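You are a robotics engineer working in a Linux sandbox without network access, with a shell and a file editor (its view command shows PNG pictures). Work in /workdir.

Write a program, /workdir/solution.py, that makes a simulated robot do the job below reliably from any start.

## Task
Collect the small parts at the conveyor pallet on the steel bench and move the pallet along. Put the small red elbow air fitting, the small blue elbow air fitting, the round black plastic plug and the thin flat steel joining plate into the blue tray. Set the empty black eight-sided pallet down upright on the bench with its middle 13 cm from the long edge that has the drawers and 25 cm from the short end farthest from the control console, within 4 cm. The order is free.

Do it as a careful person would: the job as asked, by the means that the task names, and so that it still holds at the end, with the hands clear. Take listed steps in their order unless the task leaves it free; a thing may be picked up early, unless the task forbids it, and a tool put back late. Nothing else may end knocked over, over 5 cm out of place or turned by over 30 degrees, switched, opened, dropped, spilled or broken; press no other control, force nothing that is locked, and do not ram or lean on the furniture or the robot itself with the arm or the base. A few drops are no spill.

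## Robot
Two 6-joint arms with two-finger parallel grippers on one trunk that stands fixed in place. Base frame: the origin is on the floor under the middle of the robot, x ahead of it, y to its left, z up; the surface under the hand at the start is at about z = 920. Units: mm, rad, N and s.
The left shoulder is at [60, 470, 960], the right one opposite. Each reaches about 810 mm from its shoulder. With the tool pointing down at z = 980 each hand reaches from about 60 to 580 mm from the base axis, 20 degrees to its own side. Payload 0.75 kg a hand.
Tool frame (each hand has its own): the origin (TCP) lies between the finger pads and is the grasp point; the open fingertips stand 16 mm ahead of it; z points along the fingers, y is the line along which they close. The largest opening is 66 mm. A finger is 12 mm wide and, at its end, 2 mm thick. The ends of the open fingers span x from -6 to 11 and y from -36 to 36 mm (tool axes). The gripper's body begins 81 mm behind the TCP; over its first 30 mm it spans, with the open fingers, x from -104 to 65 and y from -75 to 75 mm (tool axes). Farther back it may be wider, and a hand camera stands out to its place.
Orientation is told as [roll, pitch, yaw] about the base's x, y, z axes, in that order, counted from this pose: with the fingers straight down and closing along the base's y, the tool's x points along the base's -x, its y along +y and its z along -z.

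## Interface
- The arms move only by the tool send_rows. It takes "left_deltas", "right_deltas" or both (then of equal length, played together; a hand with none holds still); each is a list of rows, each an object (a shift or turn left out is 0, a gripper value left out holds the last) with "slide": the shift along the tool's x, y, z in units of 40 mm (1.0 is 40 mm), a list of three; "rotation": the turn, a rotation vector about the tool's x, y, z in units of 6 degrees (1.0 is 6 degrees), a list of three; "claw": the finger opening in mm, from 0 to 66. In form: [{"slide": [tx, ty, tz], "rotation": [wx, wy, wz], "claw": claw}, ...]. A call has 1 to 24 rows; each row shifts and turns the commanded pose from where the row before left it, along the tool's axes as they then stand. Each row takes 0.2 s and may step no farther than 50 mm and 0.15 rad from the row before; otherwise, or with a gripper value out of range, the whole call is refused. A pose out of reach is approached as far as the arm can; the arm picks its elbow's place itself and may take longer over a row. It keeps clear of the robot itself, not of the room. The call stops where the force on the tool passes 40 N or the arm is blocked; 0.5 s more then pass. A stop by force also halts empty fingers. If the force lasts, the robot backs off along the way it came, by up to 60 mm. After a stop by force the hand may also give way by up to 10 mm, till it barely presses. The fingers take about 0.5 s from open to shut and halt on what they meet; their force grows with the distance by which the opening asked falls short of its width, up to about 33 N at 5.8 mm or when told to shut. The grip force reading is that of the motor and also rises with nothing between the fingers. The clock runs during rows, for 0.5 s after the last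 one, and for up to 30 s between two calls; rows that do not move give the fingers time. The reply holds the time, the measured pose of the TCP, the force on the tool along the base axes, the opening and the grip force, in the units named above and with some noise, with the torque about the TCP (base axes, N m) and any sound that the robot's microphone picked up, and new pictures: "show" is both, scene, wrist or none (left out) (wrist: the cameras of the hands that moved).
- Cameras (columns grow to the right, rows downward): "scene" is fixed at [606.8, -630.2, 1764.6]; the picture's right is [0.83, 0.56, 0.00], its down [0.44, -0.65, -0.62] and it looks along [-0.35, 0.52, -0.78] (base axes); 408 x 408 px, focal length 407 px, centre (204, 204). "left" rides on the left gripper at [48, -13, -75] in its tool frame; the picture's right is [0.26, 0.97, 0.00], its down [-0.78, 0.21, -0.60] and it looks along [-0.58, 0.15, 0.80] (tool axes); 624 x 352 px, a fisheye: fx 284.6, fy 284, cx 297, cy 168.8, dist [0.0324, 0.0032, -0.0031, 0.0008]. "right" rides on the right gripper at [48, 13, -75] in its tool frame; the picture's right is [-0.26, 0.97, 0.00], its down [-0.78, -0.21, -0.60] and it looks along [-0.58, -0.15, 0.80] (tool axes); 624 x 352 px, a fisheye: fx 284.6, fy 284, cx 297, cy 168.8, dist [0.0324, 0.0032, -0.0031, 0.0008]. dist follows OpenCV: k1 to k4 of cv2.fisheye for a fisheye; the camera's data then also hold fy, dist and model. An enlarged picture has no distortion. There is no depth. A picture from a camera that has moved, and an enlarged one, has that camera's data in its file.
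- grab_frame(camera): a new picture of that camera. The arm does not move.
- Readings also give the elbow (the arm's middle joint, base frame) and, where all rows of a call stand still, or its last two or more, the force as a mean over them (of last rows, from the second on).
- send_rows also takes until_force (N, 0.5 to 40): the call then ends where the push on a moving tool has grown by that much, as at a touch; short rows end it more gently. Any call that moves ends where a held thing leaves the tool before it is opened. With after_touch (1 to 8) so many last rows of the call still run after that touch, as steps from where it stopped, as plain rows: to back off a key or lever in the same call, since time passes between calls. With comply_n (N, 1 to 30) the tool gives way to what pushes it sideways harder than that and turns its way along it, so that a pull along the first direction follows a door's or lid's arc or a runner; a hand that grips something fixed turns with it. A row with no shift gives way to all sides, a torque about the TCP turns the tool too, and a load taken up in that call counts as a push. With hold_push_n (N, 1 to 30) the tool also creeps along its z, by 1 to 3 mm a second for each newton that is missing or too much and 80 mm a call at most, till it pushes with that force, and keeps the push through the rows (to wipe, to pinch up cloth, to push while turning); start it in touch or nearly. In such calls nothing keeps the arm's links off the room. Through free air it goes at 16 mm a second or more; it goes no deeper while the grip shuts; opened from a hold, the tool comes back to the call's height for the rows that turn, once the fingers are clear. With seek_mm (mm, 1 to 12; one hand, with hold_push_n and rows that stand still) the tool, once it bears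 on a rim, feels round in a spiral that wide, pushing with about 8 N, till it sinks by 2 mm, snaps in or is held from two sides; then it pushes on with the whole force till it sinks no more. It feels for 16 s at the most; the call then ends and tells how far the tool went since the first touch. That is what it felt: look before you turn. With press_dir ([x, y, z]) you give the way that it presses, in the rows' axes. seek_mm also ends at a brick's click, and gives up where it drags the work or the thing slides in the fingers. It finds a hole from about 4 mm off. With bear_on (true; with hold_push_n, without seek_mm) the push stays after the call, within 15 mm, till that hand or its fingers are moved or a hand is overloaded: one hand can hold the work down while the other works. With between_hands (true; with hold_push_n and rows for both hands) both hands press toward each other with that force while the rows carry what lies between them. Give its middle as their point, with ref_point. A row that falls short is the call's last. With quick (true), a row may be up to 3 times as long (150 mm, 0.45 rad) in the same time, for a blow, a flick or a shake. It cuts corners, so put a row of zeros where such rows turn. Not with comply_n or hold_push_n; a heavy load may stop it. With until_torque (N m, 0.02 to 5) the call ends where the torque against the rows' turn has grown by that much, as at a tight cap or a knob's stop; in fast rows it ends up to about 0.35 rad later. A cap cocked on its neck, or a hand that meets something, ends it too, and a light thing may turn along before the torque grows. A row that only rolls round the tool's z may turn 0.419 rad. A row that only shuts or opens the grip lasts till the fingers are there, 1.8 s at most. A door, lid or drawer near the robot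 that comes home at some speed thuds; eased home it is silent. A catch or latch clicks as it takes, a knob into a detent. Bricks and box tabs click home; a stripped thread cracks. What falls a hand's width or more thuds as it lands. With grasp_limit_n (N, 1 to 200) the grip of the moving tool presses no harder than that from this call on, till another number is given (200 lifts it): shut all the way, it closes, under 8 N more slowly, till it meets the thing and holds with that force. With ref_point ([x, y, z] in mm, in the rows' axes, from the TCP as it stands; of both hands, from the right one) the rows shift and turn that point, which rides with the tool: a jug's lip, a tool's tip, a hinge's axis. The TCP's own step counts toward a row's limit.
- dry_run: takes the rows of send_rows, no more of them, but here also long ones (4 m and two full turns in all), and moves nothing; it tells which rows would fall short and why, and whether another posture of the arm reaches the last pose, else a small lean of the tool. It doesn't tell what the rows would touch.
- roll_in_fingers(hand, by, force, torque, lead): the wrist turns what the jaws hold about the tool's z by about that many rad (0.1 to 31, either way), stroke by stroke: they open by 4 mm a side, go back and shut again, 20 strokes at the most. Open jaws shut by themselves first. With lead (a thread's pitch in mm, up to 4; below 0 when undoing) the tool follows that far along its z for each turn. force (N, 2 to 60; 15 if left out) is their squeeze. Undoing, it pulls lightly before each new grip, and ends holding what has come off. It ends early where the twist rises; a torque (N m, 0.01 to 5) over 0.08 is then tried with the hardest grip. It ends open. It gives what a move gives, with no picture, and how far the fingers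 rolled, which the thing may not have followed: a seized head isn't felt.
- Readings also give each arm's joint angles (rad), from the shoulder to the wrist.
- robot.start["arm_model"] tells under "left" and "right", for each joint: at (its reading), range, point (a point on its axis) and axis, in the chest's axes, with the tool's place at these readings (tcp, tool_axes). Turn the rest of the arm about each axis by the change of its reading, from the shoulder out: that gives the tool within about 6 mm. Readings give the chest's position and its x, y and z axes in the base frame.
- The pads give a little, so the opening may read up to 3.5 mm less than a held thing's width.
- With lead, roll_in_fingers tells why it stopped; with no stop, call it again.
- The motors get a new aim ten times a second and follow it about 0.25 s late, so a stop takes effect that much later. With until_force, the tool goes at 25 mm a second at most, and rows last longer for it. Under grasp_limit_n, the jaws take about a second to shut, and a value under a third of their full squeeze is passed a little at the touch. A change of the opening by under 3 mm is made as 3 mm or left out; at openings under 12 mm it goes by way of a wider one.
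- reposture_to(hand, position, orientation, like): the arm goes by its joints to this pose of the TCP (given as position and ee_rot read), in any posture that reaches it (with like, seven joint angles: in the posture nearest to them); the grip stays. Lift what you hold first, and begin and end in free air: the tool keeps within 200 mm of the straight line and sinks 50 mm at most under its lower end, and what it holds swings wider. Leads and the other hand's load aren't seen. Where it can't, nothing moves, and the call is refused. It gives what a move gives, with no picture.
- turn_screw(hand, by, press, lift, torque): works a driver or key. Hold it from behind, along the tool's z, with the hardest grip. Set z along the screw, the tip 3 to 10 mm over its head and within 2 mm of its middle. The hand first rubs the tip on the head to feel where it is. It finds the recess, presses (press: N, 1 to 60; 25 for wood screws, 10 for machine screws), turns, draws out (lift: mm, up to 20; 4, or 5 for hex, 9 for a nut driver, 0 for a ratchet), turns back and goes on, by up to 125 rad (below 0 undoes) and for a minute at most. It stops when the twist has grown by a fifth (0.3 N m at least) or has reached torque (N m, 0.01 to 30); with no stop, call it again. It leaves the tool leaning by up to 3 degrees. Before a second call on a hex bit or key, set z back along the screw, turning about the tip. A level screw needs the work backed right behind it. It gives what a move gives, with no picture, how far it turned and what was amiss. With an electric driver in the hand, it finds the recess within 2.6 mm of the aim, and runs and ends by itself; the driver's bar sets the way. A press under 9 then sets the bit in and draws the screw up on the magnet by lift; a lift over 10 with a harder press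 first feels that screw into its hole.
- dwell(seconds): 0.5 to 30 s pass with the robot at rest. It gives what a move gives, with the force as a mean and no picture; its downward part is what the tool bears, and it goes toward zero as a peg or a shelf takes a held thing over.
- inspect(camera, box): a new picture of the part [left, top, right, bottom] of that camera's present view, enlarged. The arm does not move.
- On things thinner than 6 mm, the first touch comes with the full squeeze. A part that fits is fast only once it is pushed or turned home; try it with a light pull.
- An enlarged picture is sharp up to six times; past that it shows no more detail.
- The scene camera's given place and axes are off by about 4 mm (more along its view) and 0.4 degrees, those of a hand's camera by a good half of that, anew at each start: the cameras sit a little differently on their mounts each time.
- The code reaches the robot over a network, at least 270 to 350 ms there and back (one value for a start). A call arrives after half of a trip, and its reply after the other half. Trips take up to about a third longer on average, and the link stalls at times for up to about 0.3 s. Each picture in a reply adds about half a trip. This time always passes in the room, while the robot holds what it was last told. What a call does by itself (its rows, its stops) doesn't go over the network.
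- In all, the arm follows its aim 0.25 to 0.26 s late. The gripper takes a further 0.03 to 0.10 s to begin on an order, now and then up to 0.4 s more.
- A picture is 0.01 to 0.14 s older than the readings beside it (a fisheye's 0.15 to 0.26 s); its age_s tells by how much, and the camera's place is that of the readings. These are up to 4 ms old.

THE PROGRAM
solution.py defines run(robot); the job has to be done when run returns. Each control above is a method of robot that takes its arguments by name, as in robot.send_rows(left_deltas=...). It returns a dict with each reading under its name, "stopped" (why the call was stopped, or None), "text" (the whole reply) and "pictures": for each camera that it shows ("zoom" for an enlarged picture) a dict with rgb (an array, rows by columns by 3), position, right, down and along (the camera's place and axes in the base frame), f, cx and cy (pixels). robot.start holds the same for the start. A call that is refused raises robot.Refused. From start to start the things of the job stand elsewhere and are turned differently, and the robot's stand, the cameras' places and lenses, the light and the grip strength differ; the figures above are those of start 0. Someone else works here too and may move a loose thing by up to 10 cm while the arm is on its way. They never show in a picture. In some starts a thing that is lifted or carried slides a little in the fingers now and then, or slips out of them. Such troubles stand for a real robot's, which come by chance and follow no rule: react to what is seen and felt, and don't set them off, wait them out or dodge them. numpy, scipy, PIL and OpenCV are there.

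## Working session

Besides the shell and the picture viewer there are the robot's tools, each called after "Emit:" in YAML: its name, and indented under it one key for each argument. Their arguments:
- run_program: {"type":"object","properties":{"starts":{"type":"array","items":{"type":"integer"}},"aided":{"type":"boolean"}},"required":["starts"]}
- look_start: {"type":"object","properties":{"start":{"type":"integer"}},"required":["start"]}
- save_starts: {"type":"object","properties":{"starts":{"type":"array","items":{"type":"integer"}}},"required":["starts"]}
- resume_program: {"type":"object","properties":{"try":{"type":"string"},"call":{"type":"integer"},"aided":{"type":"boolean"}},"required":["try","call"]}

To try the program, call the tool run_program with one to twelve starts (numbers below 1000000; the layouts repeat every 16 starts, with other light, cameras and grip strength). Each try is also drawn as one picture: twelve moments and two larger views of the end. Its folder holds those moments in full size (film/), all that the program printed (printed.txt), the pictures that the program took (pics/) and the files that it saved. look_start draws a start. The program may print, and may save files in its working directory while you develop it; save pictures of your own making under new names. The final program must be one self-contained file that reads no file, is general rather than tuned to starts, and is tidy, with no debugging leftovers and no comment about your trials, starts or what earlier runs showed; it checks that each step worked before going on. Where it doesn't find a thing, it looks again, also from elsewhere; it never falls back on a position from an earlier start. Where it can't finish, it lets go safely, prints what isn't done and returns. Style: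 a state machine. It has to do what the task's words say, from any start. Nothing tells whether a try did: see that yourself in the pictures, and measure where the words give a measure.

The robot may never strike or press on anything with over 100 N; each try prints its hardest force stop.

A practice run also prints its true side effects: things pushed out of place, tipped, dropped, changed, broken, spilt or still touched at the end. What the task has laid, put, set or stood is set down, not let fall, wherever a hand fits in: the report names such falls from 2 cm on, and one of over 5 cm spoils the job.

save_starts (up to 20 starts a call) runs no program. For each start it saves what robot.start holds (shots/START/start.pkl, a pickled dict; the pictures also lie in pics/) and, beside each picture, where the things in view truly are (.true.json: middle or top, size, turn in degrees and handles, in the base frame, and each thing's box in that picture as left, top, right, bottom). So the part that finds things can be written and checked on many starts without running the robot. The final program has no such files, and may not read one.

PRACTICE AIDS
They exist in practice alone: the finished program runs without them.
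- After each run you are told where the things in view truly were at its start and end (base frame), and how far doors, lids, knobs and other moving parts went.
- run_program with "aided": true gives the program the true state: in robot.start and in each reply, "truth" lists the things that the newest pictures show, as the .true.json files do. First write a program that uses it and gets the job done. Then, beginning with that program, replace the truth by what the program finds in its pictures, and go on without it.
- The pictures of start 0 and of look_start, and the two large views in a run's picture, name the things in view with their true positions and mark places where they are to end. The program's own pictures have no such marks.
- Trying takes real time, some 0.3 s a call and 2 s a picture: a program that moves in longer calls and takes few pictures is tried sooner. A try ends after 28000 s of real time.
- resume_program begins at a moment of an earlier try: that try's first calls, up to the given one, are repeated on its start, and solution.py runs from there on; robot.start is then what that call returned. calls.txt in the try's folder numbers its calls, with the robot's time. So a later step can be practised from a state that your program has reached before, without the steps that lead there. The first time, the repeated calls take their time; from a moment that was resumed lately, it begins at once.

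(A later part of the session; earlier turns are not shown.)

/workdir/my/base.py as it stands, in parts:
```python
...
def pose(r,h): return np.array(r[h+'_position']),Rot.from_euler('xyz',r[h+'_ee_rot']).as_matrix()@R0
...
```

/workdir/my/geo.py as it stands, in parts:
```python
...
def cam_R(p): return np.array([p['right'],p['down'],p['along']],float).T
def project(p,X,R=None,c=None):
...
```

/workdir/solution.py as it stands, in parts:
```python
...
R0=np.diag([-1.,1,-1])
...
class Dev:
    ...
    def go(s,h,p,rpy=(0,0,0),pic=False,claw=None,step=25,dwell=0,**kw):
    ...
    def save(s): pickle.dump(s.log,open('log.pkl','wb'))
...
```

View /workdir/my/a.png

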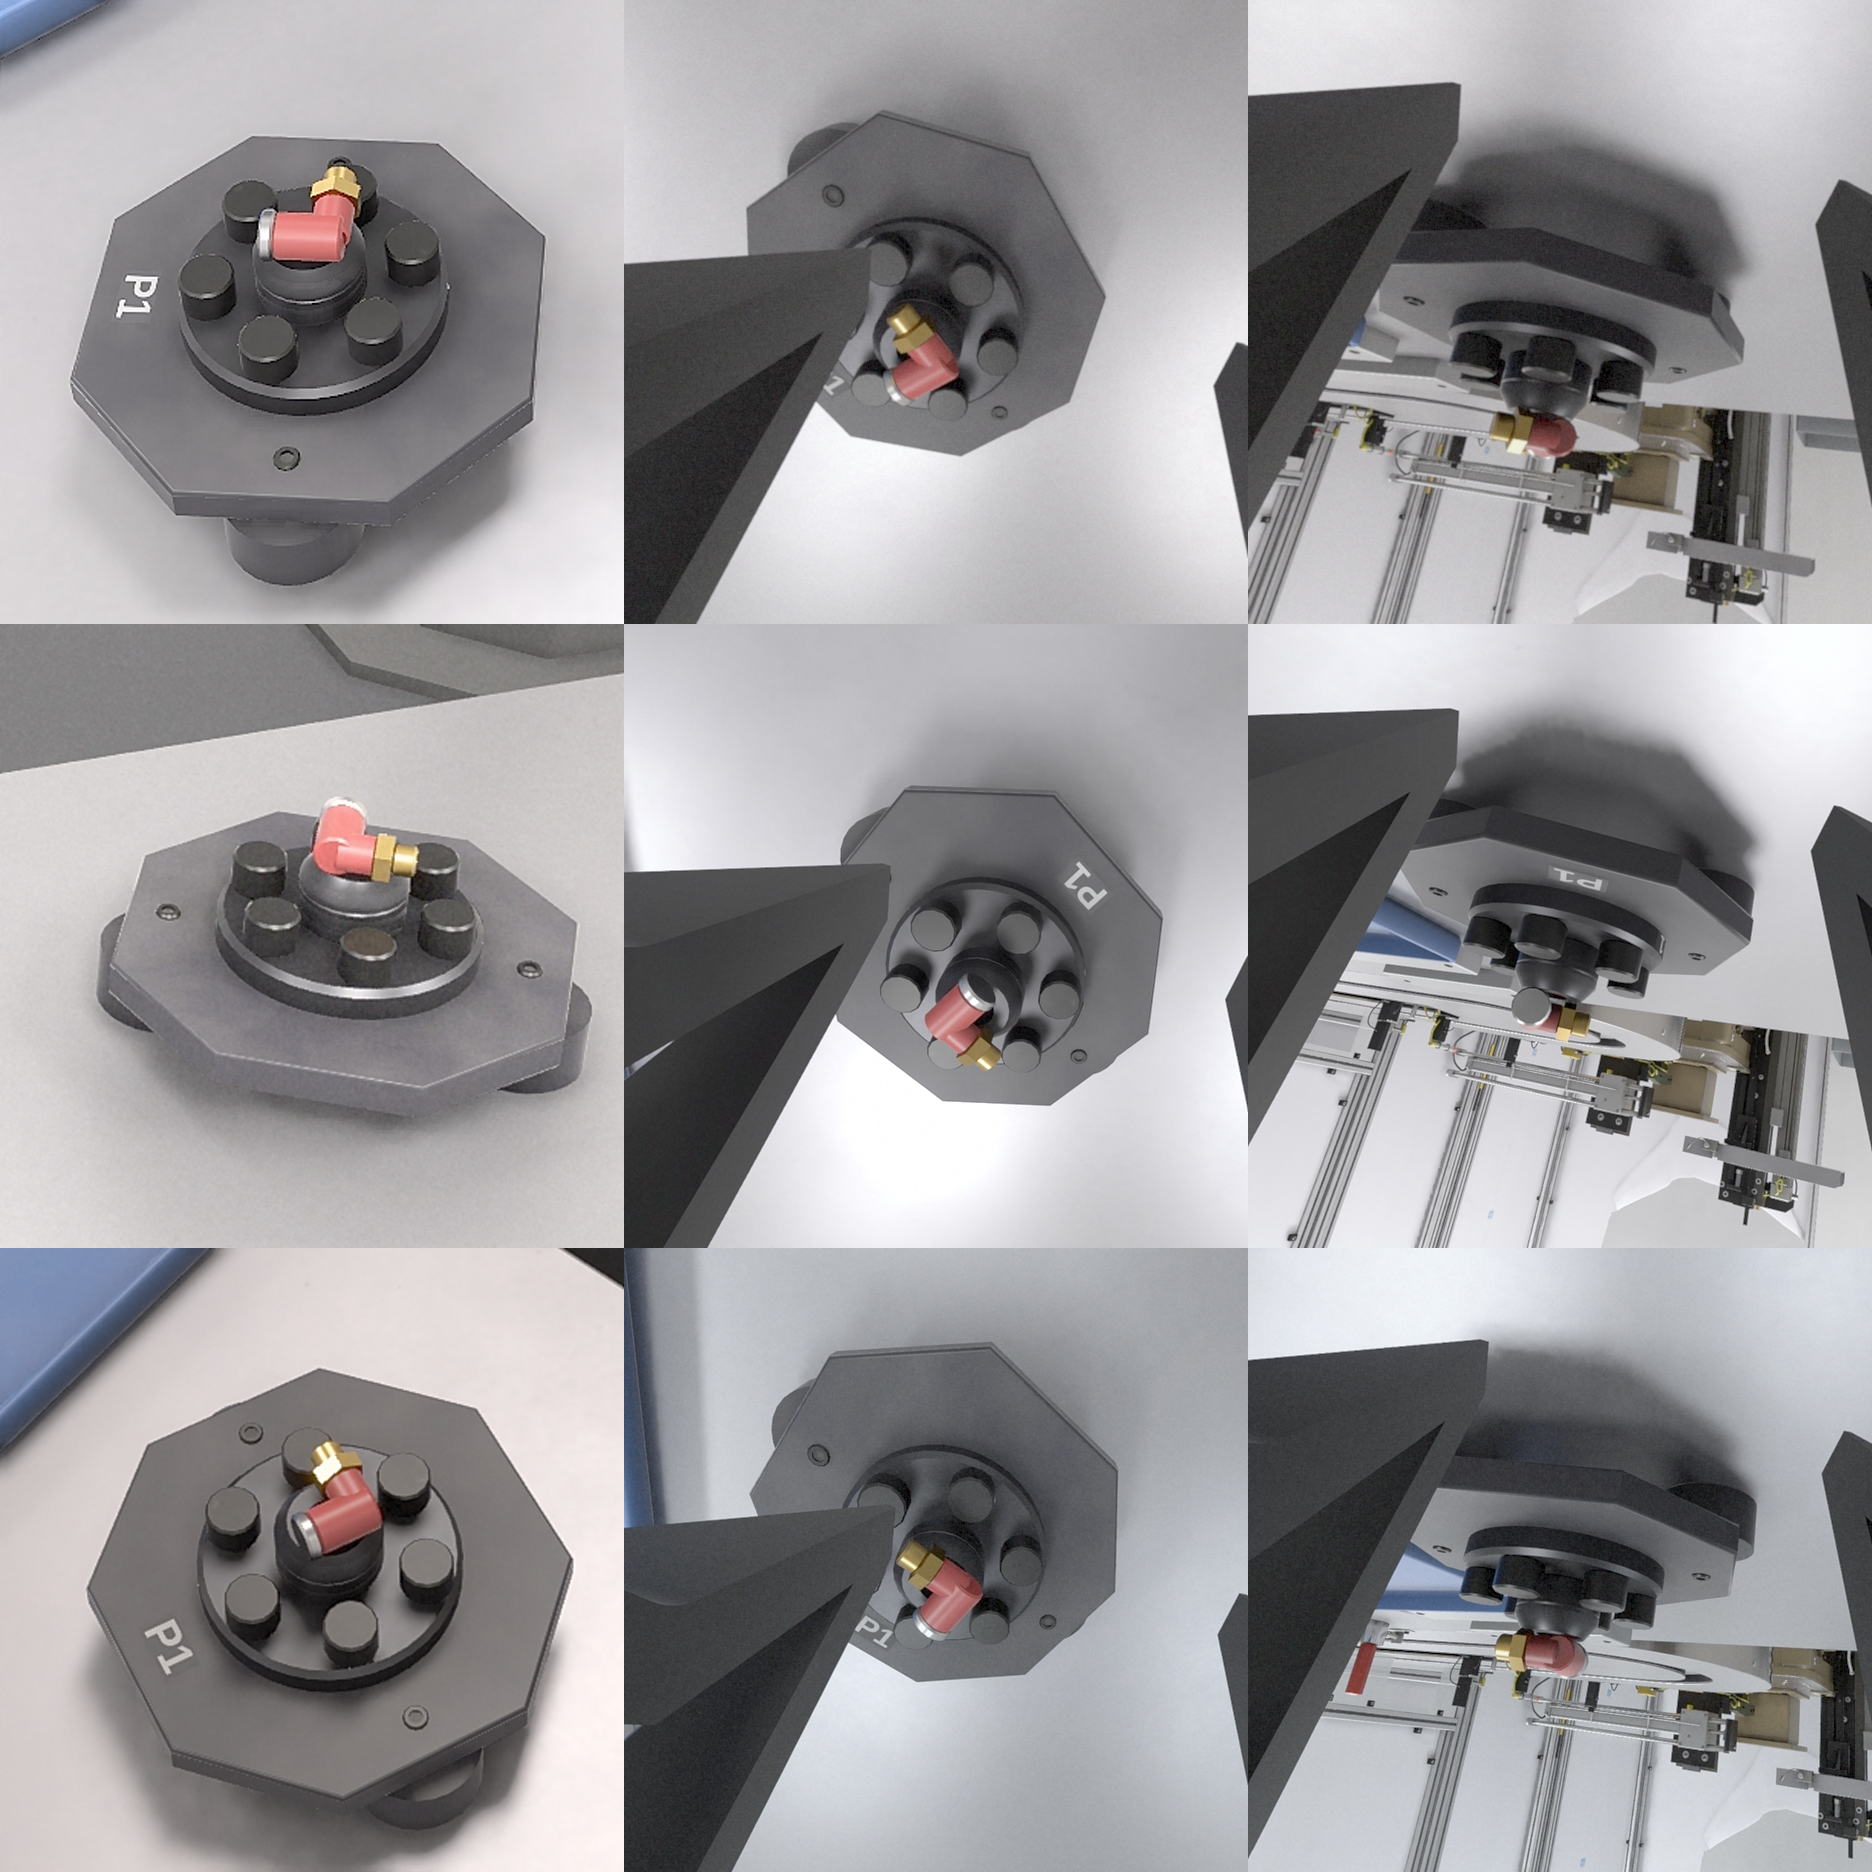

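```bash
cd /workdir; cat > my/an4.py <<'E'
import sys; sys.path.insert(0,'my')
from base import *; from geo import *
from scipy.optimize import least_squares
np.set_printoptions(precision=2,suppress=True,linewidth=200)
P={11:([(252,136),(438,143),(545,237),(533,402),(388,500),(173,492),(70,377),(115,218)],[(249,201),(413,243),(374,320),(267,340),(205,277)],[(287,458),(339,163)]),
13:([(278,188),(447,204),(577,296),(566,413),(428,462),(216,430),(110,343),(146,230)],[(259,233),(272,291),(368,323),(447,293),(434,235)],[(168,288),(529,345)]),
5:([(320,120),(476,160),(573,310),(526,466),(343,551),(173,500),(88,341),(148,195)],[(232,261),(252,349),(351,375),(426,314),(403,227)],[(251,184),(415,468)])}
D={}
for s in P:
    L=pickle.load(open(f'runs/005_start{s}/log.pkl','rb')); D[s]={e['tag']:e['pic'] for e in L if 'tag' in e}; D[s]['T']=[x for x in L[0]['start']['truth'] if x['name'][:3]=='con'][0]
def back(p,u,z):
    d=cam_R(p)@np.array([(u[0]-p['cx'])/p['f'],(u[1]-p['cy'])/p['f'],1]); return p['position']+d*(z-p['position'][2])/d[2]
for s in P:
    p=D[s]['pallet']; T=D[s]['T']; k=408/624
    O=np.array([back(p,np.array(u)*k,950) for u in P[s][0]]); c=O.mean(0)
    f=lambda X:[(round(np.hypot(*(x-c)[:2]),1).item(),round((np.degrees(np.arctan2(*(x-c)[1::-1]))-T['yaw'])%360).__int__()) for x in X]
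    print(s,c,T['centre'],f(O))
    for z in (964,967,970): print('  pins',z,f([back(p,np.array(u)*k,z) for u in P[s][1]]))
    print('  screws',f([back(p,np.array(u)*k,950) for u in P[s][2]]))
E
python3 my/an4.py
```

```text
11 [480.68 199.66 950.  ] [483.0, 204.0, 952.0] [(75.7, 294), (75.7, 246), (75.7, 204), (77.2, 155), (75.2, 114), (75.7, 66), (76.1, 24), (76.0, 335)]
  pins 964 [(37.6, 310), (32.9, 206), (26.3, 143), (26.6, 68), (32.6, 3)]
  pins 967 [(35.1, 312), (32.2, 202), (28.2, 140), (28.6, 71), (32.1, 8)]
  pins 970 [(32.7, 314), (31.8, 197), (30.1, 137), (30.6, 74), (31.8, 12)]
  screws [(55.9, 90), (58.7, 270)]
13 [419.24 215.04 950.  ] [418.0, 206.0, 952.0] [(73.5, 24), (77.1, 341), (76.2, 295), (77.1, 246), (75.1, 206), (76.0, 156), (76.7, 116), (74.4, 65)]
  pins 964 [(35.9, 59), (25.7, 119), (22.7, 201), (29.9, 273), (39.9, 325)]
  pins 967 [(33.5, 65), (27.8, 127), (26.8, 198), (30.1, 265), (36.4, 321)]
  pins 970 [(31.6, 72), (30.4, 134), (30.9, 196), (30.8, 257), (33.0, 316)]
  screws [(55.9, 90), (56.7, 271)]
5 [410.99 148.97 950.  ] [413.0, 144.0, 952.0] [(75.3, 245), (75.6, 204), (75.6, 156), (76.1, 113), (75.0, 65), (74.7, 24), (75.4, 336), (75.6, 294)]
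  pins 964 [(33.9, 307), (28.5, 6), (25.8, 77), (29.7, 144), (34.7, 202)]
  pins 967 [(33.0, 309), (29.4, 9), (27.3, 76), (30.0, 141), (33.4, 200)]
  pins 970 [(32.2, 312), (30.3, 12), (28.9, 75), (30.3, 138), (32.0, 198)]
  screws [(57.3, 269), (54.9, 90)]
```

```bash
cd /workdir; cat > my/an5.py <<'E'
exec(open('my/an4.py').read().split('for s in P:\n    p=')[0])
s=13; p=D[s]['side']; T=D[s]['T']; c=np.array(T['centre'][:2]+[0.]); Rz=Rot.from_euler('z',T['yaw'],degrees=True).as_matrix()
W=lambda X:np.array(X)@Rz.T+c
pin=lambda a:[31.5*np.cos(np.radians(a)),31.5*np.sin(np.radians(a)),971]
X=W([[69,-31,950],[69,31,950],[31,69,950],[-31,69,950],[0,-56,950],[0,56,950]])
print(project(p,X)); print(project(p,W([pin(a) for a in range(15,360,60)])))
U=np.array([(246,208),(429,260),(501,316),(457,349),(190,267),(449,333)])
def cam(x): return Rot.from_rotvec(x[3:]/1000).as_matrix()@cam_R(p),p['position']+x[:3]
f=lambda x:np.r_[(project(p,X,*cam(x))-U).ravel(),x[:3]/20,x[3:]/100]
r=least_squares(f,np.zeros(6)); print(r.x,r.fun)
R,cc=cam(r.x)
# elevation view through the axis
n=(c-cc); n[2]=0; n/=np.linalg.norm(n); e=np.array([-n[1],n[0],0])
a,z=np.meshgrid(np.arange(-80,80,0.125),np.arange(1010,920,-0.125))
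u=project(p,c+a.reshape(-1,1)*e+z.reshape(-1,1)*[0,0,1],R,cc).astype(np.float32).reshape(*a.shape,2)
im=cv2.remap((255*(p['rgb'][:,:,::-1]/255.)**0.5).astype(np.uint8),u[...,0],u[...,1],cv2.INTER_CUBIC)
for zz in range(920,1010,5): cv2.line(im,(0,(1010-zz)*8),(60,(1010-zz)*8),(0,0,255)); cv2.putText(im,str(zz),(62,(1010-zz)*8+4),0,.4,(0,0,255)); cv2.line(im,(630,(1010-zz)*8),(650,(1010-zz)*8),(0,0,255))
for aa in range(-40,41,5): cv2.line(im,(640+aa*8,200),(640+aa*8,215),(0,255,0))
cv2.imwrite('my/a.png',im); print(cc, np.degrees(np.arctan2(cc[2]-975,np.linalg.norm((c-cc)[:2]))))
print([ [ (z,np.round(np.linalg.norm(project(p,W([[69,y,z]]),R,cc)[0]-u0),1).item()) for z in (940,941,942,943)] for y,u0 in ((-31,(242,182)),(31,(433,229)))])
E
python3 my/an5.py
```

```text
[[440.19 253.88]
 [243.74 215.52]
 [151.33 238.76]
 [186.88 289.26]
 [463.17 321.4 ]
 [202.8  272.98]]
[[305.27 324.46]
 [250.05 327.78]
 [275.49 346.98]
 [341.98 362.12]
 [395.5  362.01]
 [385.24 344.05]]
[   -4.87    -4.06  -144.14  2579.95 -1703.      42.69] [ -3.41   0.91   3.18  -1.03  -0.4    2.2   -1.38   2.43   3.33  -1.03  -1.35  -3.3   -0.24  -0.2   -7.21  25.8  -17.03   0.43]
[217.83 329.44 874.96] -23.04525884203727
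[[(940, 55.9), (941, 52.9), (942, 50.0), (943, 47.0)], [(940, 58.6), (941, 55.6), (942, 52.7), (943, 49.8)]]
```

View /workdir/my/a.png

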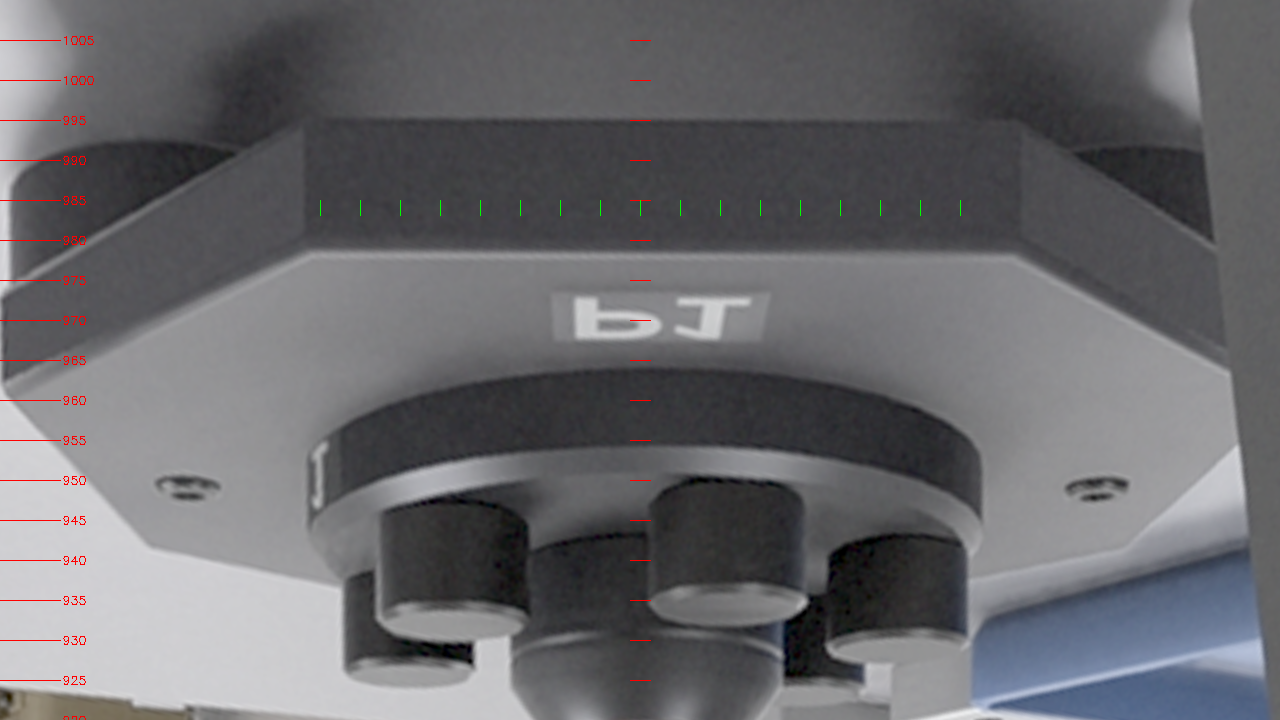

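```bash
cd /workdir; sed -i 's/X=W(\[\[69,-31,950\].*/X=W([[69,31,950],[69,-31,950],[31,-69,950],[-31,-69,950],[0,56,950],[0,-56,950]])/; s/for y,u0 in ((-31,(242,182)),(31,(433,229)))/for y,u0 in ((31,(242,182)),(-31,(433,229)))/' my/an5.py; python3 my/an5.py | tail -3
```

```text
[ -3.59  -2.34   6.59 -21.88  50.03  51.23] [-3.24  1.22  3.43 -1.48 -0.38  1.64 -1.54  2.33  2.97 -0.12 -1.42 -3.48 -0.18 -0.12  0.33 -0.22  0.5   0.51]
[ 219.11  331.16 1025.69] 12.172667202627268
[[(940, 9.9), (941, 9.4), (942, 9.7), (943, 10.8)], [(940, 5.0), (941, 6.4), (942, 8.5), (943, 10.8)]]
```

View /workdir/my/a.png

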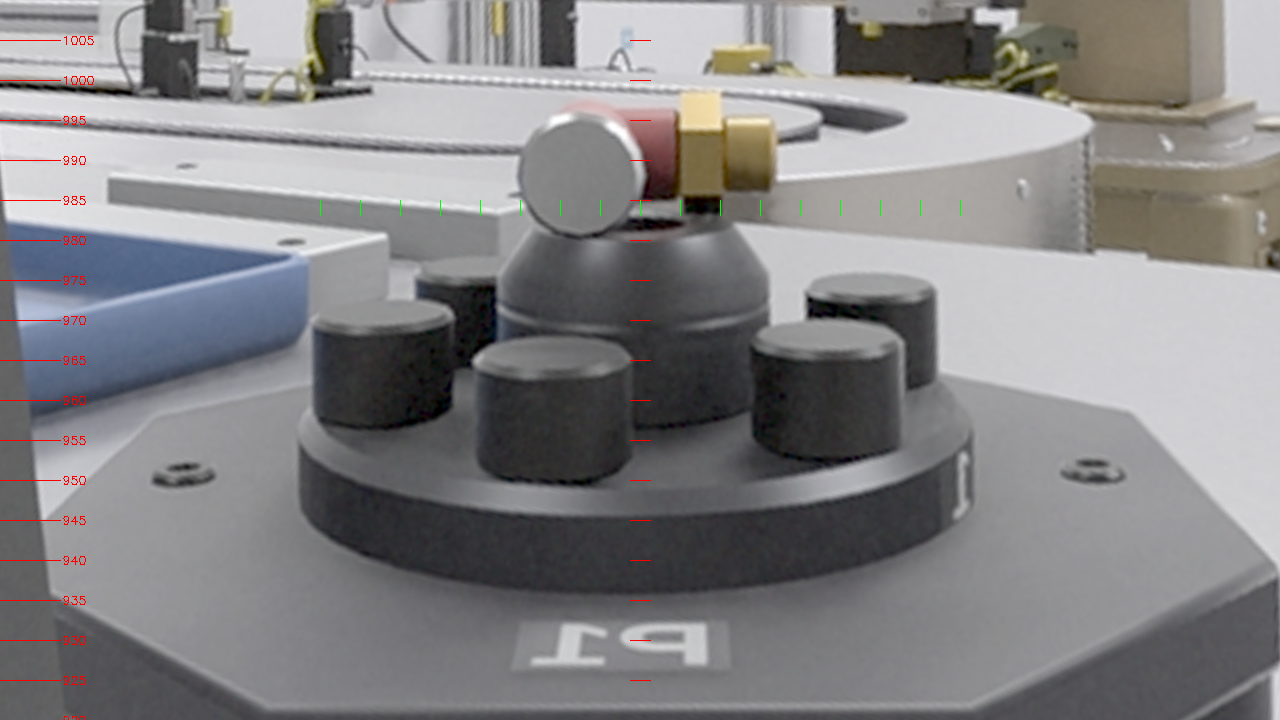

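```bash
cd /workdir; cat > my/an6.py <<'E'
import sys; sys.path.insert(0,'my')
from base import *; from geo import *
np.set_printoptions(precision=1,suppress=True,linewidth=200)
rows=[]
for s in (11,13,5):
    L=pickle.load(open(f'runs/005_start{s}/log.pkl','rb')); D={e['tag']:e['pic'] for e in L if 'tag' in e}
    g=lambda im:(255*(im[:,:,::-1]/255.)**0.6).astype(np.uint8)
    p=D['fingers']; a,B=pose([e for e in L if 'r2' in e][-1]['r2'],'left'); im=g(p['rgb']); print(im.shape,p['f'],p['cx'],p['cy'])
    for y in (-33,33):
        for x in (-6,0,6,11):
            for z in (16,0):
                u=project(p,a+B@[x,y,z])[0]; cv2.circle(im,(int(u[0]),int(u[1])),2,(0,0,255) if x else (0,255,0),-1)
    im=cv2.copyMakeBorder(im,0,624-im.shape[0],0,0,0)
    rows.append(np.hstack([im]+[cv2.resize(D[t]['rgb'][:,:,::-1],(624,624),interpolation=cv2.INTER_CUBIC) for t in ('tray','blue')]))
cv2.imwrite('my/a.png',np.vstack(rows[:2]))
E
python3 my/an6.py
```

```text
(624, 624, 3) 581.9 303.5 457.0
(624, 624, 3) 581.9 303.5 457.0
(624, 624, 3) 581.9 303.5 457.0
```

View /workdir/my/a.png

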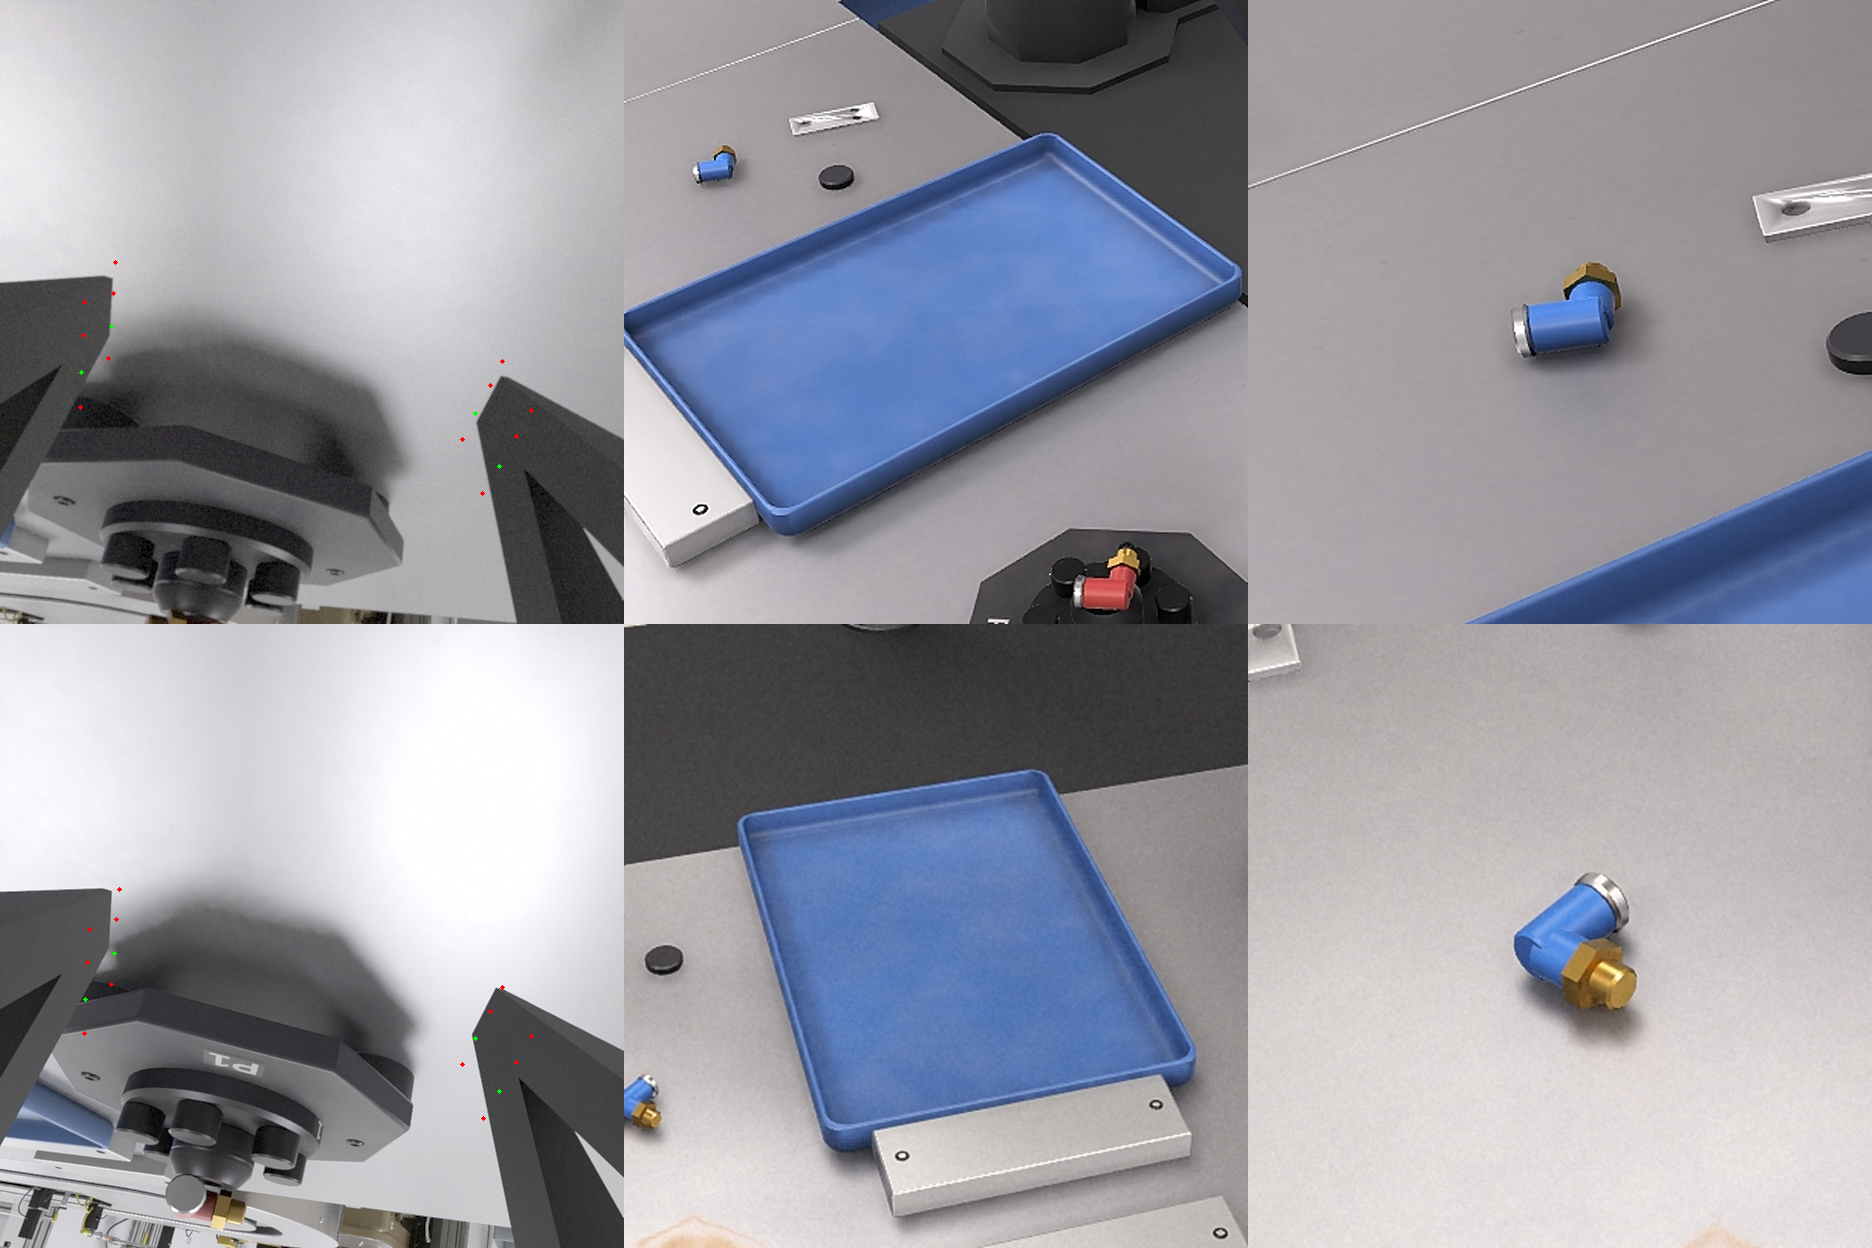

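```bash
cd /workdir; python3 - <<'E'
s=open('solution.py').read().split('def run(')[0]
s+='''
import sys
def lean_rpy(yaw,az,lean):
    R=Rot.from_rotvec(np.array([np.sin(az),-np.cos(az),0])*lean)*Rot.from_euler('z',yaw)
    return R.as_euler('xyz')
def run(robot):
    d=Dev(robot)
    T={x['name']+('R' if x.get('centre',[0,0,0])[2]>980 else ''):x for x in d.truth}
    sc=robot.start['pictures']['scene']
    def zoom(cam,pic,X,w,tag):
        u=project(pic,X)[0]; H,W=pic['rgb'].shape[:2]
        u=np.clip(u,[w,w],[W-w,H-w])
        r=robot.inspect(camera=cam,box=[int(u[0]-w),int(u[1]-w),int(u[0]+w),int(u[1]+w)]); d.log.append({'tag':tag,'pic':r['pictures']['zoom'],'cam':cam,'T':r['truth']})
    d.go('left',[220,640,1160],(0,0,0.5)); d.go('right',[220,-640,1160],(0,0,-0.5))
    d.log.append({'tag':'scene','pic':robot.grab_frame(camera='scene')['pictures']['scene']})
    for X in ([380,-400,920],[380,-220,920],[560,-400,920],[560,-220,920],T['conveyor pallet']['centre']):
        zoom('scene',sc,X,int(min(200,140*sc['f']/np.linalg.norm(X-sc['position']))),'tile')
    t=np.array(T['hub tray']['centre'])
    for h,sg in (('right',-1),('left',1)):
        S=np.array([60,470*sg]); v=t[:2]-S; az0=np.arctan2(v[1],v[0])
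        for r,da,z,dy,lean in ((330,0,1180,0,0),(420,0.35,1090,-0.9,0),(470,0.1,1060,0.0,0),(540,0.0,1080,0.9,0.3),(380,-0.2,1070,1.0,0),(560,0.15,1060,-0.7,0.3),(360,0.5,1060,-0.6,-0.0),(500,0.05,1150,0.4,0.3)):
            az=az0+sg*da; p=np.r_[S+r*np.array([np.cos(az),np.sin(az)]),z]
            d.go(h,p,lean_rpy(az+sg*dy,az,lean),pic=True,dwell=0.5); d.log[-1]['tag']='cal'
        names=('air fitting','plastic plug','joining plate') if h=='right' else ('air fittingR','conveyor pallet')
        for n in names:
            c=np.array(T[n]['centre']); v=c[:2]-S; az=np.arctan2(v[1],v[0]); lean=np.clip((np.hypot(*v)-440)/300,0,0.5)
            yaw=az if n!='joining plate' else az+(np.radians(T[n]['yaw']+90)-az+np.pi/2)%np.pi-np.pi/2
            rpy=lean_rpy(yaw,az,lean); R=Rot.from_euler('xyz',rpy).as_matrix()@R0
            for back in (140,70) if n!='conveyor pallet' else (150,):
                p=c-R@[0 if back<100 else -25,0,back]
                d.go(h,p,rpy,pic=True,dwell=0.5); d.log[-1]['tag']='near'; d.log[-1]['n']=n
                zoom(h,d.log[-1]['pic'],c,130 if n=='conveyor pallet' or back<100 else 80,'z '+n)
            d.go(h,p+[0,0,40],rpy)
        r=robot.inspect(camera=h,box=[170,20,430,200]); d.log.append({'tag':'fingers','cam':h,'pic':r['pictures']['zoom']})
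        if h=='left':
            g=np.array(T['bench front strip']['top'])+[-125,1000,0] if 'bench front strip' in T else np.array([350,550,920])
            d.go(h,[280,420,1180],(0,0,0.3),pic=True,dwell=0.5); d.log[-1]['tag']='corner'
            d.go(h,[300,480,1180],(0,0,-0.9),pic=True,dwell=0.5); d.log[-1]['tag']='corner'
            d.go(h,[330,400,1180],(0,0,1.5),pic=True,dwell=0.5); d.log[-1]['tag']='corner'
        d.go(h,[300,470*sg,1160]); d.go(h,[220,640*sg,1160],(0,0,0.5*sg))
    d.save()
'''
open('solution.py','w').write(s)
E
```

```text
(no output)
```

Emit:
run_program:
  starts: [17,22,24,30,36,43]
  aided: true

```text
start 17: the program ran to its end; ended at 148 s after 112 calls; force stops 0; side effects: none; picture: runs/006_start17/film.png
truly, at the start (base frame, mm): air fitting middle [436.0, 132.0, 991.0], turned 174.0 degrees; hub tray middle [486.0, -155.0, 931.0], turned 175.0 degrees; air fitting middle [453.0, -395.0, 927.0], turned -74.0 degrees; plastic plug middle [401.0, -399.0, 923.0], turned -178.0 degrees; joining plate middle [487.0, -306.0, 921.0], turned -82.0 degrees; conveyor pallet middle [434.0, 130.0, 952.0], turned 174.0 degrees; bench front strip top [475.0, -500.0, 920.0], turned -180.0 degrees; fittings drawer middle [498.0, -280.0, 783.0], slid to 0.0 (shut 0.0, open 320.0)
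truly, at the end (base frame, mm): air fitting middle [436.0, 132.0, 991.0], turned 174.0 degrees; hub tray middle [486.0, -155.0, 931.0], turned 175.0 degrees; air fitting middle [453.0, -395.0, 927.0], turned -74.0 degrees; plastic plug middle [401.0, -399.0, 923.0], turned -178.0 degrees; joining plate middle [487.0, -306.0, 921.0], turned -82.0 degrees; conveyor pallet middle [434.0, 130.0, 952.0], turned 174.0 degrees; bench front strip top [475.0, -500.0, 920.0], turned -180.0 degrees
truly, parts that move: fittings drawer slides from 0 (shut) to 320 (open) mm: 0 at the start, 0 to 0 on the way, 0 at the end; start button slides from 0 (shut) to 4 (open) mm: -0 at the start, -0 to -0 on the way, -0 at the end; speed switch turns from 0 (shut) to 90 (open) degrees: 0 at the start, 0 to 0 on the way, 0 at the end; stop button slides from 0 (shut) to 4 (open) mm: -0 at the start, -0 to -0 on the way, -0 at the end; jog button slides from 0 (shut) to 4 (open) mm: -0 at the start, -0 to -0 on the way, -0 at the end; mode switch turns from 0 (shut) to 90 (open) degrees: 0 at the start, 0 to 0 on the way, 0 at the end; tools drawer slides from 0 (shut) to 320 (open) mm: 0 at the start, 0 to 0 on the way, 0 at the end

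start 22: the program ran to its end; ended at 165 s after 112 calls; force stops 0; side effects: none; picture: runs/006_start22/film.png
truly, at the start (base frame, mm): air fitting middle [464.0, 142.0, 991.0], turned -33.0 degrees; hub tray middle [505.0, -90.0, 931.0], turned 180.0 degrees; air fitting middle [605.0, -266.0, 927.0], turned 113.0 degrees; plastic plug middle [386.0, -301.0, 923.0], turned -52.0 degrees; joining plate middle [462.0, -291.0, 921.0], turned -121.0 degrees; conveyor pallet middle [467.0, 143.0, 952.0], turned -33.0 degrees; bench front strip top [475.0, -450.0, 920.0], turned 180.0 degrees; fittings drawer middle [498.0, -230.0, 783.0], slid to 0.0 (shut 0.0, open 320.0); tools drawer middle [498.0, 250.0, 783.0], slid to 0.0 (shut 0.0, open 320.0)
truly, at the end (base frame, mm): air fitting middle [464.0, 142.0, 991.0], turned -33.0 degrees; hub tray middle [505.0, -90.0, 931.0], turned 180.0 degrees; air fitting middle [605.0, -266.0, 927.0], turned 113.0 degrees; plastic plug middle [386.0, -301.0, 923.0], turned -52.0 degrees; joining plate middle [462.0, -291.0, 921.0], turned -121.0 degrees; conveyor pallet middle [467.0, 143.0, 952.0], turned -33.0 degrees; bench front strip top [475.0, -450.0, 920.0], turned 180.0 degrees
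truly, parts that move: fittings drawer slides from 0 (shut) to 320 (open) mm: 0 at the start, 0 to 0 on the way, 0 at the end; tools drawer slides from 0 (shut) to 320 (open) mm: 0 at the start, 0 to 0 on the way, 0 at the end; start button slides from 0 (shut) to 4 (open) mm: -0 at the start, -0 to -0 on the way, -0 at the end; stop button slides from 0 (shut) to 4 (open) mm: -0 at the start, -0 to -0 on the way, -0 at the end; speed switch turns from 0 (shut) to 90 (open) degrees: 0 at the start, 0 to 0 on the way, 0 at the end; jog button slides from 0 (shut) to 4 (open) mm: -0 at the start, -0 to -0 on the way, -0 at the end; mode switch turns from 0 (shut) to 90 (open) degrees: 0 at the start, 0 to 0 on the way, 0 at the end

start 24: the program ran to its end; ended at 153 s after 112 calls; force stops 0; side effects: none; picture: runs/006_start24/film.png
truly, at the start (base frame, mm): air fitting middle [507.0, 86.0, 991.0], turned -61.0 degrees; hub tray middle [455.0, -140.0, 931.0], turned 180.0 degrees; air fitting middle [463.0, -450.0, 927.0], turned 118.0 degrees; plastic plug middle [355.0, -421.0, 923.0], turned -25.0 degrees; joining plate middle [495.0, -396.0, 921.0], turned -73.0 degrees; conveyor pallet middle [510.0, 86.0, 952.0], turned -61.0 degrees; bench front strip top [425.0, -500.0, 920.0], turned 180.0 degrees; fittings drawer middle [448.0, -280.0, 783.0], slid to 0.0 (shut 0.0, open 320.0); square washer middle [400.0, -360.0, 760.0], turned -169.0 degrees; square washer middle [400.0, -420.0, 760.0], turned -147.0 degrees; sponge middle [620.0, -525.0, 936.0]
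truly, at the end (base frame, mm): air fitting middle [507.0, 86.0, 991.0], turned -61.0 degrees; hub tray middle [455.0, -140.0, 931.0], turned 180.0 degrees; air fitting middle [463.0, -450.0, 927.0], turned 118.0 degrees; plastic plug middle [355.0, -421.0, 923.0], turned -25.0 degrees; joining plate middle [495.0, -396.0, 921.0], turned -73.0 degrees; conveyor pallet middle [510.0, 86.0, 952.0], turned -61.0 degrees; bench front strip top [425.0, -500.0, 920.0], turned 180.0 degrees; stop button middle [596.0, -684.0, 1001.0], slid to -0.0 (shut 0.0, open 4.0); jog button middle [596.0, -745.0, 1001.0], slid to -0.0 (shut 0.0, open 4.0); reset button middle [596.0, -807.0, 1001.0], slid to -0.0 (shut 0.0, open 4.0)
truly, parts that move: fittings drawer slides from 0 (shut) to 320 (open) mm: 0 at the start, 0 to 0 on the way, 0 at the end; stop button slides from 0 (shut) to 4 (open) mm: -0 at the start, -0 to -0 on the way, -0 at the end; jog button slides from 0 (shut) to 4 (open) mm: -0 at the start, -0 to -0 on the way, -0 at the end; start button slides from 0 (shut) to 4 (open) mm: -0 at the start, -0 to -0 on the way, -0 at the end; speed switch turns from 0 (shut) to 90 (open) degrees: 0 at the start, 0 to 0 on the way, 0 at the end; tools drawer slides from 0 (shut) to 320 (open) mm: 0 at the start, 0 to 0 on the way, 0 at the end; mode switch turns from 0 (shut) to 90 (open) degrees: 0 at the start, 0 to 0 on the way, 0 at the end; push button slides from 0 (shut) to 4 (open) mm: -0 at the start, -0 to -0 on the way, -0 at the end

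start 30: the program ran to its end; ended at 162 s after 112 calls; force stops 0; side effects: none; picture: runs/006_start30/film.png
truly, at the start (base frame, mm): air fitting middle [510.0, 211.0, 991.0], turned -65.0 degrees; hub tray middle [488.0, -73.0, 931.0], turned -91.0 degrees; air fitting middle [543.0, -306.0, 927.0], turned 100.0 degrees; plastic plug middle [315.0, -200.0, 923.0], turned 61.0 degrees; joining plate middle [391.0, -284.0, 921.0], turned 39.0 degrees; conveyor pallet middle [513.0, 211.0, 952.0], turned -65.0 degrees; bench front strip top [425.0, -400.0, 920.0], turned -180.0 degrees; fittings drawer middle [448.0, -180.0, 783.0], slid to 0.0 (shut 0.0, open 320.0)
truly, at the end (base frame, mm): air fitting middle [510.0, 211.0, 991.0], turned -65.0 degrees; hub tray middle [488.0, -73.0, 931.0], turned -91.0 degrees; air fitting middle [600.0, -322.0, 927.0], turned 144.0 degrees; plastic plug middle [315.0, -200.0, 923.0], turned 61.0 degrees; joining plate middle [391.0, -284.0, 921.0], turned 39.0 degrees; conveyor pallet middle [513.0, 211.0, 952.0], turned -65.0 degrees; bench front strip top [425.0, -400.0, 920.0], turned -180.0 degrees; reset button middle [596.0, -707.0, 1001.0], slid to -0.0 (shut 0.0, open 4.0); start button middle [596.0, -522.0, 1001.0], slid to -0.0 (shut 0.0, open 4.0); push button middle [596.0, -768.0, 1001.0], slid to -0.0 (shut 0.0, open 4.0)
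truly, parts that move: fittings drawer slides from 0 (shut) to 320 (open) mm: 0 at the start, 0 to 0 on the way, 0 at the end; jog button slides from 0 (shut) to 4 (open) mm: -0 at the start, -0 to -0 on the way, -0 at the end; stop button slides from 0 (shut) to 4 (open) mm: -0 at the start, -0 to -0 on the way, -0 at the end; reset button slides from 0 (shut) to 4 (open) mm: -0 at the start, -0 to -0 on the way, -0 at the end; start button slides from 0 (shut) to 4 (open) mm: -0 at the start, -0 to -0 on the way, -0 at the end; speed switch turns from 0 (shut) to 90 (open) degrees: 0 at the start, 0 to 0 on the way, 0 at the end; mode switch turns from 0 (shut) to 90 (open) degrees: 0 at the start, 0 to 0 on the way, 0 at the end; gate switch turns from 0 (shut) to 90 (open) degrees: 0 at the start, 0 to 0 on the way, 0 at the end

start 36: the program ran to its end; ended at 149 s after 112 calls; force stops 0; side effects: none; picture: runs/006_start36/film.png
truly, at the start (base frame, mm): air fitting middle [378.0, 132.0, 991.0], turned -151.0 degrees; hub tray middle [405.0, -140.0, 931.0], turned 180.0 degrees; air fitting middle [378.0, -431.0, 927.0], turned 148.0 degrees; plastic plug middle [276.0, -361.0, 923.0], turned 102.0 degrees; joining plate middle [415.0, -364.0, 921.0], turned -91.0 degrees; conveyor pallet middle [378.0, 129.0, 952.0], turned -151.0 degrees; bench front strip top [375.0, -500.0, 920.0], turned 180.0 degrees; fittings drawer middle [398.0, -280.0, 783.0], slid to 0.0 (shut 0.0, open 320.0); sponge middle [570.0, -525.0, 936.0]; start button middle [546.0, -622.0, 1001.0], slid to -0.0 (shut 0.0, open 4.0)
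truly, at the end (base frame, mm): air fitting middle [378.0, 132.0, 991.0], turned -151.0 degrees; hub tray middle [405.0, -140.0, 931.0], turned 180.0 degrees; air fitting middle [378.0, -431.0, 927.0], turned 148.0 degrees; plastic plug middle [276.0, -361.0, 923.0], turned 102.0 degrees; joining plate middle [415.0, -364.0, 921.0], turned -91.0 degrees; conveyor pallet middle [378.0, 129.0, 952.0], turned -151.0 degrees; bench front strip top [375.0, -500.0, 920.0], turned 180.0 degrees; stop button middle [546.0, -684.0, 1001.0], slid to -0.0 (shut 0.0, open 4.0); jog button middle [546.0, -745.0, 1001.0], slid to -0.0 (shut 0.0, open 4.0); reset button middle [546.0, -807.0, 1001.0], slid to -0.0 (shut 0.0, open 4.0); push button middle [546.0, -868.0, 1001.0], slid to -0.0 (shut 0.0, open 4.0); mode switch middle [616.0, -707.0, 1005.0], turned to 0.0 degrees (shut 0.0, open 90.0); gate switch middle [616.0, -784.0, 1005.0], turned to 0.0 degrees (shut 0.0, open 90.0)
truly, parts that move: fittings drawer slides from 0 (shut) to 320 (open) mm: 0 at the start, 0 to 0 on the way, 0 at the end; start button slides from 0 (shut) to 4 (open) mm: -0 at the start, -0 to -0 on the way, -0 at the end; stop button slides from 0 (shut) to 4 (open) mm: -0 at the start, -0 to -0 on the way, -0 at the end; jog button slides from 0 (shut) to 4 (open) mm: -0 at the start, -0 to -0 on the way, -0 at the end; speed switch turns from 0 (shut) to 90 (open) degrees: 0 at the start, 0 to 0 on the way, 0 at the end; mode switch turns from 0 (shut) to 90 (open) degrees: 0 at the start, 0 to 0 on the way, 0 at the end; tools drawer slides from 0 (shut) to 320 (open) mm: 0 at the start, 0 to 0 on the way, 0 at the end; push button slides from 0 (shut) to 4 (open) mm: -0 at the start, -0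 to -0 on the way, -0 at the end

start 43: the program ran to its end; ended at 161 s after 112 calls; force stops 0; side effects: none; picture: runs/006_start43/film.png
truly, at the start (base frame, mm): air fitting middle [480.0, 203.0, 991.0], turned -44.0 degrees; hub tray middle [405.0, -90.0, 931.0], turned 180.0 degrees; air fitting middle [436.0, -336.0, 927.0], turned -26.0 degrees; plastic plug middle [378.0, -271.0, 923.0], turned 20.0 degrees; joining plate middle [342.0, -342.0, 921.0], turned -109.0 degrees; conveyor pallet middle [483.0, 204.0, 952.0], turned -44.0 degrees; bench front strip top [375.0, -450.0, 920.0], turned 180.0 degrees; fittings drawer middle [398.0, -230.0, 783.0], slid to 0.0 (shut 0.0, open 320.0); tools drawer middle [398.0, 250.0, 783.0], slid to 0.0 (shut 0.0, open 320.0); sponge middle [570.0, -475.0, 936.0]
truly, at the end (base frame, mm): air fitting middle [480.0, 203.0, 991.0], turned -44.0 degrees; hub tray middle [405.0, -90.0, 931.0], turned 180.0 degrees; air fitting middle [436.0, -336.0, 927.0], turned -26.0 degrees; plastic plug middle [378.0, -271.0, 923.0], turned 20.0 degrees; joining plate middle [342.0, -342.0, 921.0], turned -109.0 degrees; conveyor pallet middle [483.0, 204.0, 952.0], turned -44.0 degrees; bench front strip top [375.0, -450.0, 920.0], turned 180.0 degrees; stop button middle [546.0, -634.0, 1001.0], slid to -0.0 (shut 0.0, open 4.0); jog button middle [546.0, -695.0, 1001.0], slid to -0.0 (shut 0.0, open 4.0); reset button middle [546.0, -757.0, 1001.0], slid to -0.0 (shut 0.0, open 4.0); push button middle [546.0, -818.0, 1001.0], slid to -0.0 (shut 0.0, open 4.0); mode switch middle [616.0, -657.0, 1005.0], turned to 0.0 degrees (shut 0.0, open 90.0); gate switch middle [616.0, -734.0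, 1005.0], turned to 0.0 degrees (shut 0.0, open 90.0); sponge middle [570.0, -475.0, 936.0]
truly, parts that move: fittings drawer slides from 0 (shut) to 320 (open) mm: 0 at the start, 0 to 0 on the way, 0 at the end; tools drawer slides from 0 (shut) to 320 (open) mm: 0 at the start, 0 to 0 on the way, 0 at the end; stop button slides from 0 (shut) to 4 (open) mm: -0 at the start, -0 to -0 on the way, -0 at the end; start button slides from 0 (shut) to 4 (open) mm: -0 at the start, -0 to -0 on the way, -0 at the end; jog button slides from 0 (shut) to 4 (open) mm: -0 at the start, -0 to -0 on the way, -0 at the end; reset button slides from 0 (shut) to 4 (open) mm: -0 at the start, -0 to -0 on the way, -0 at the end; mode switch turns from 0 (shut) to 90 (open) degrees: 0 at the start, 0 to 0 on the way, 0 at the end; gate switch turns from 0 (shut) to 90 (open) degrees: 0 at the start, 0 to 0 on the way, 0 at the end
```

```bash
cd /workdir; cat > my/sheet.py <<'E'
import cv2,numpy as np
def sheet(ims,cols,size,path='my/a.png',bgr=False):
    out=[]
    for im in ims:
        if im.ndim==2: im=np.dstack([im]*3)
        im=np.clip(im,0,255).astype(np.uint8)
        s=min(size[0]/im.shape[1],size[1]/im.shape[0]); im=cv2.resize(im,(int(im.shape[1]*s),int(im.shape[0]*s)),interpolation=cv2.INTER_AREA if s<1 else cv2.INTER_LINEAR)
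        out.append(cv2.copyMakeBorder(im if bgr else im[:,:,::-1].copy(),0,size[1]-im.shape[0]+2,0,size[0]-im.shape[1]+2,0))
    while len(out)%cols: out.append(out[0]*0)
    cv2.imwrite(path,np.vstack([np.hstack(out[i:i+cols]) for i in range(0,len(out),cols)]))
E
python3 -c "
import sys; sys.path.insert(0,'my')
from sheet import *; import pickle
L=pickle.load(open('runs/006_start17/log.pkl','rb'))
sheet([e['pic']['rgb'] for e in L if e.get('tag') in ('cal','corner')],4,(416,235))
"
```

```text
(no output)
```

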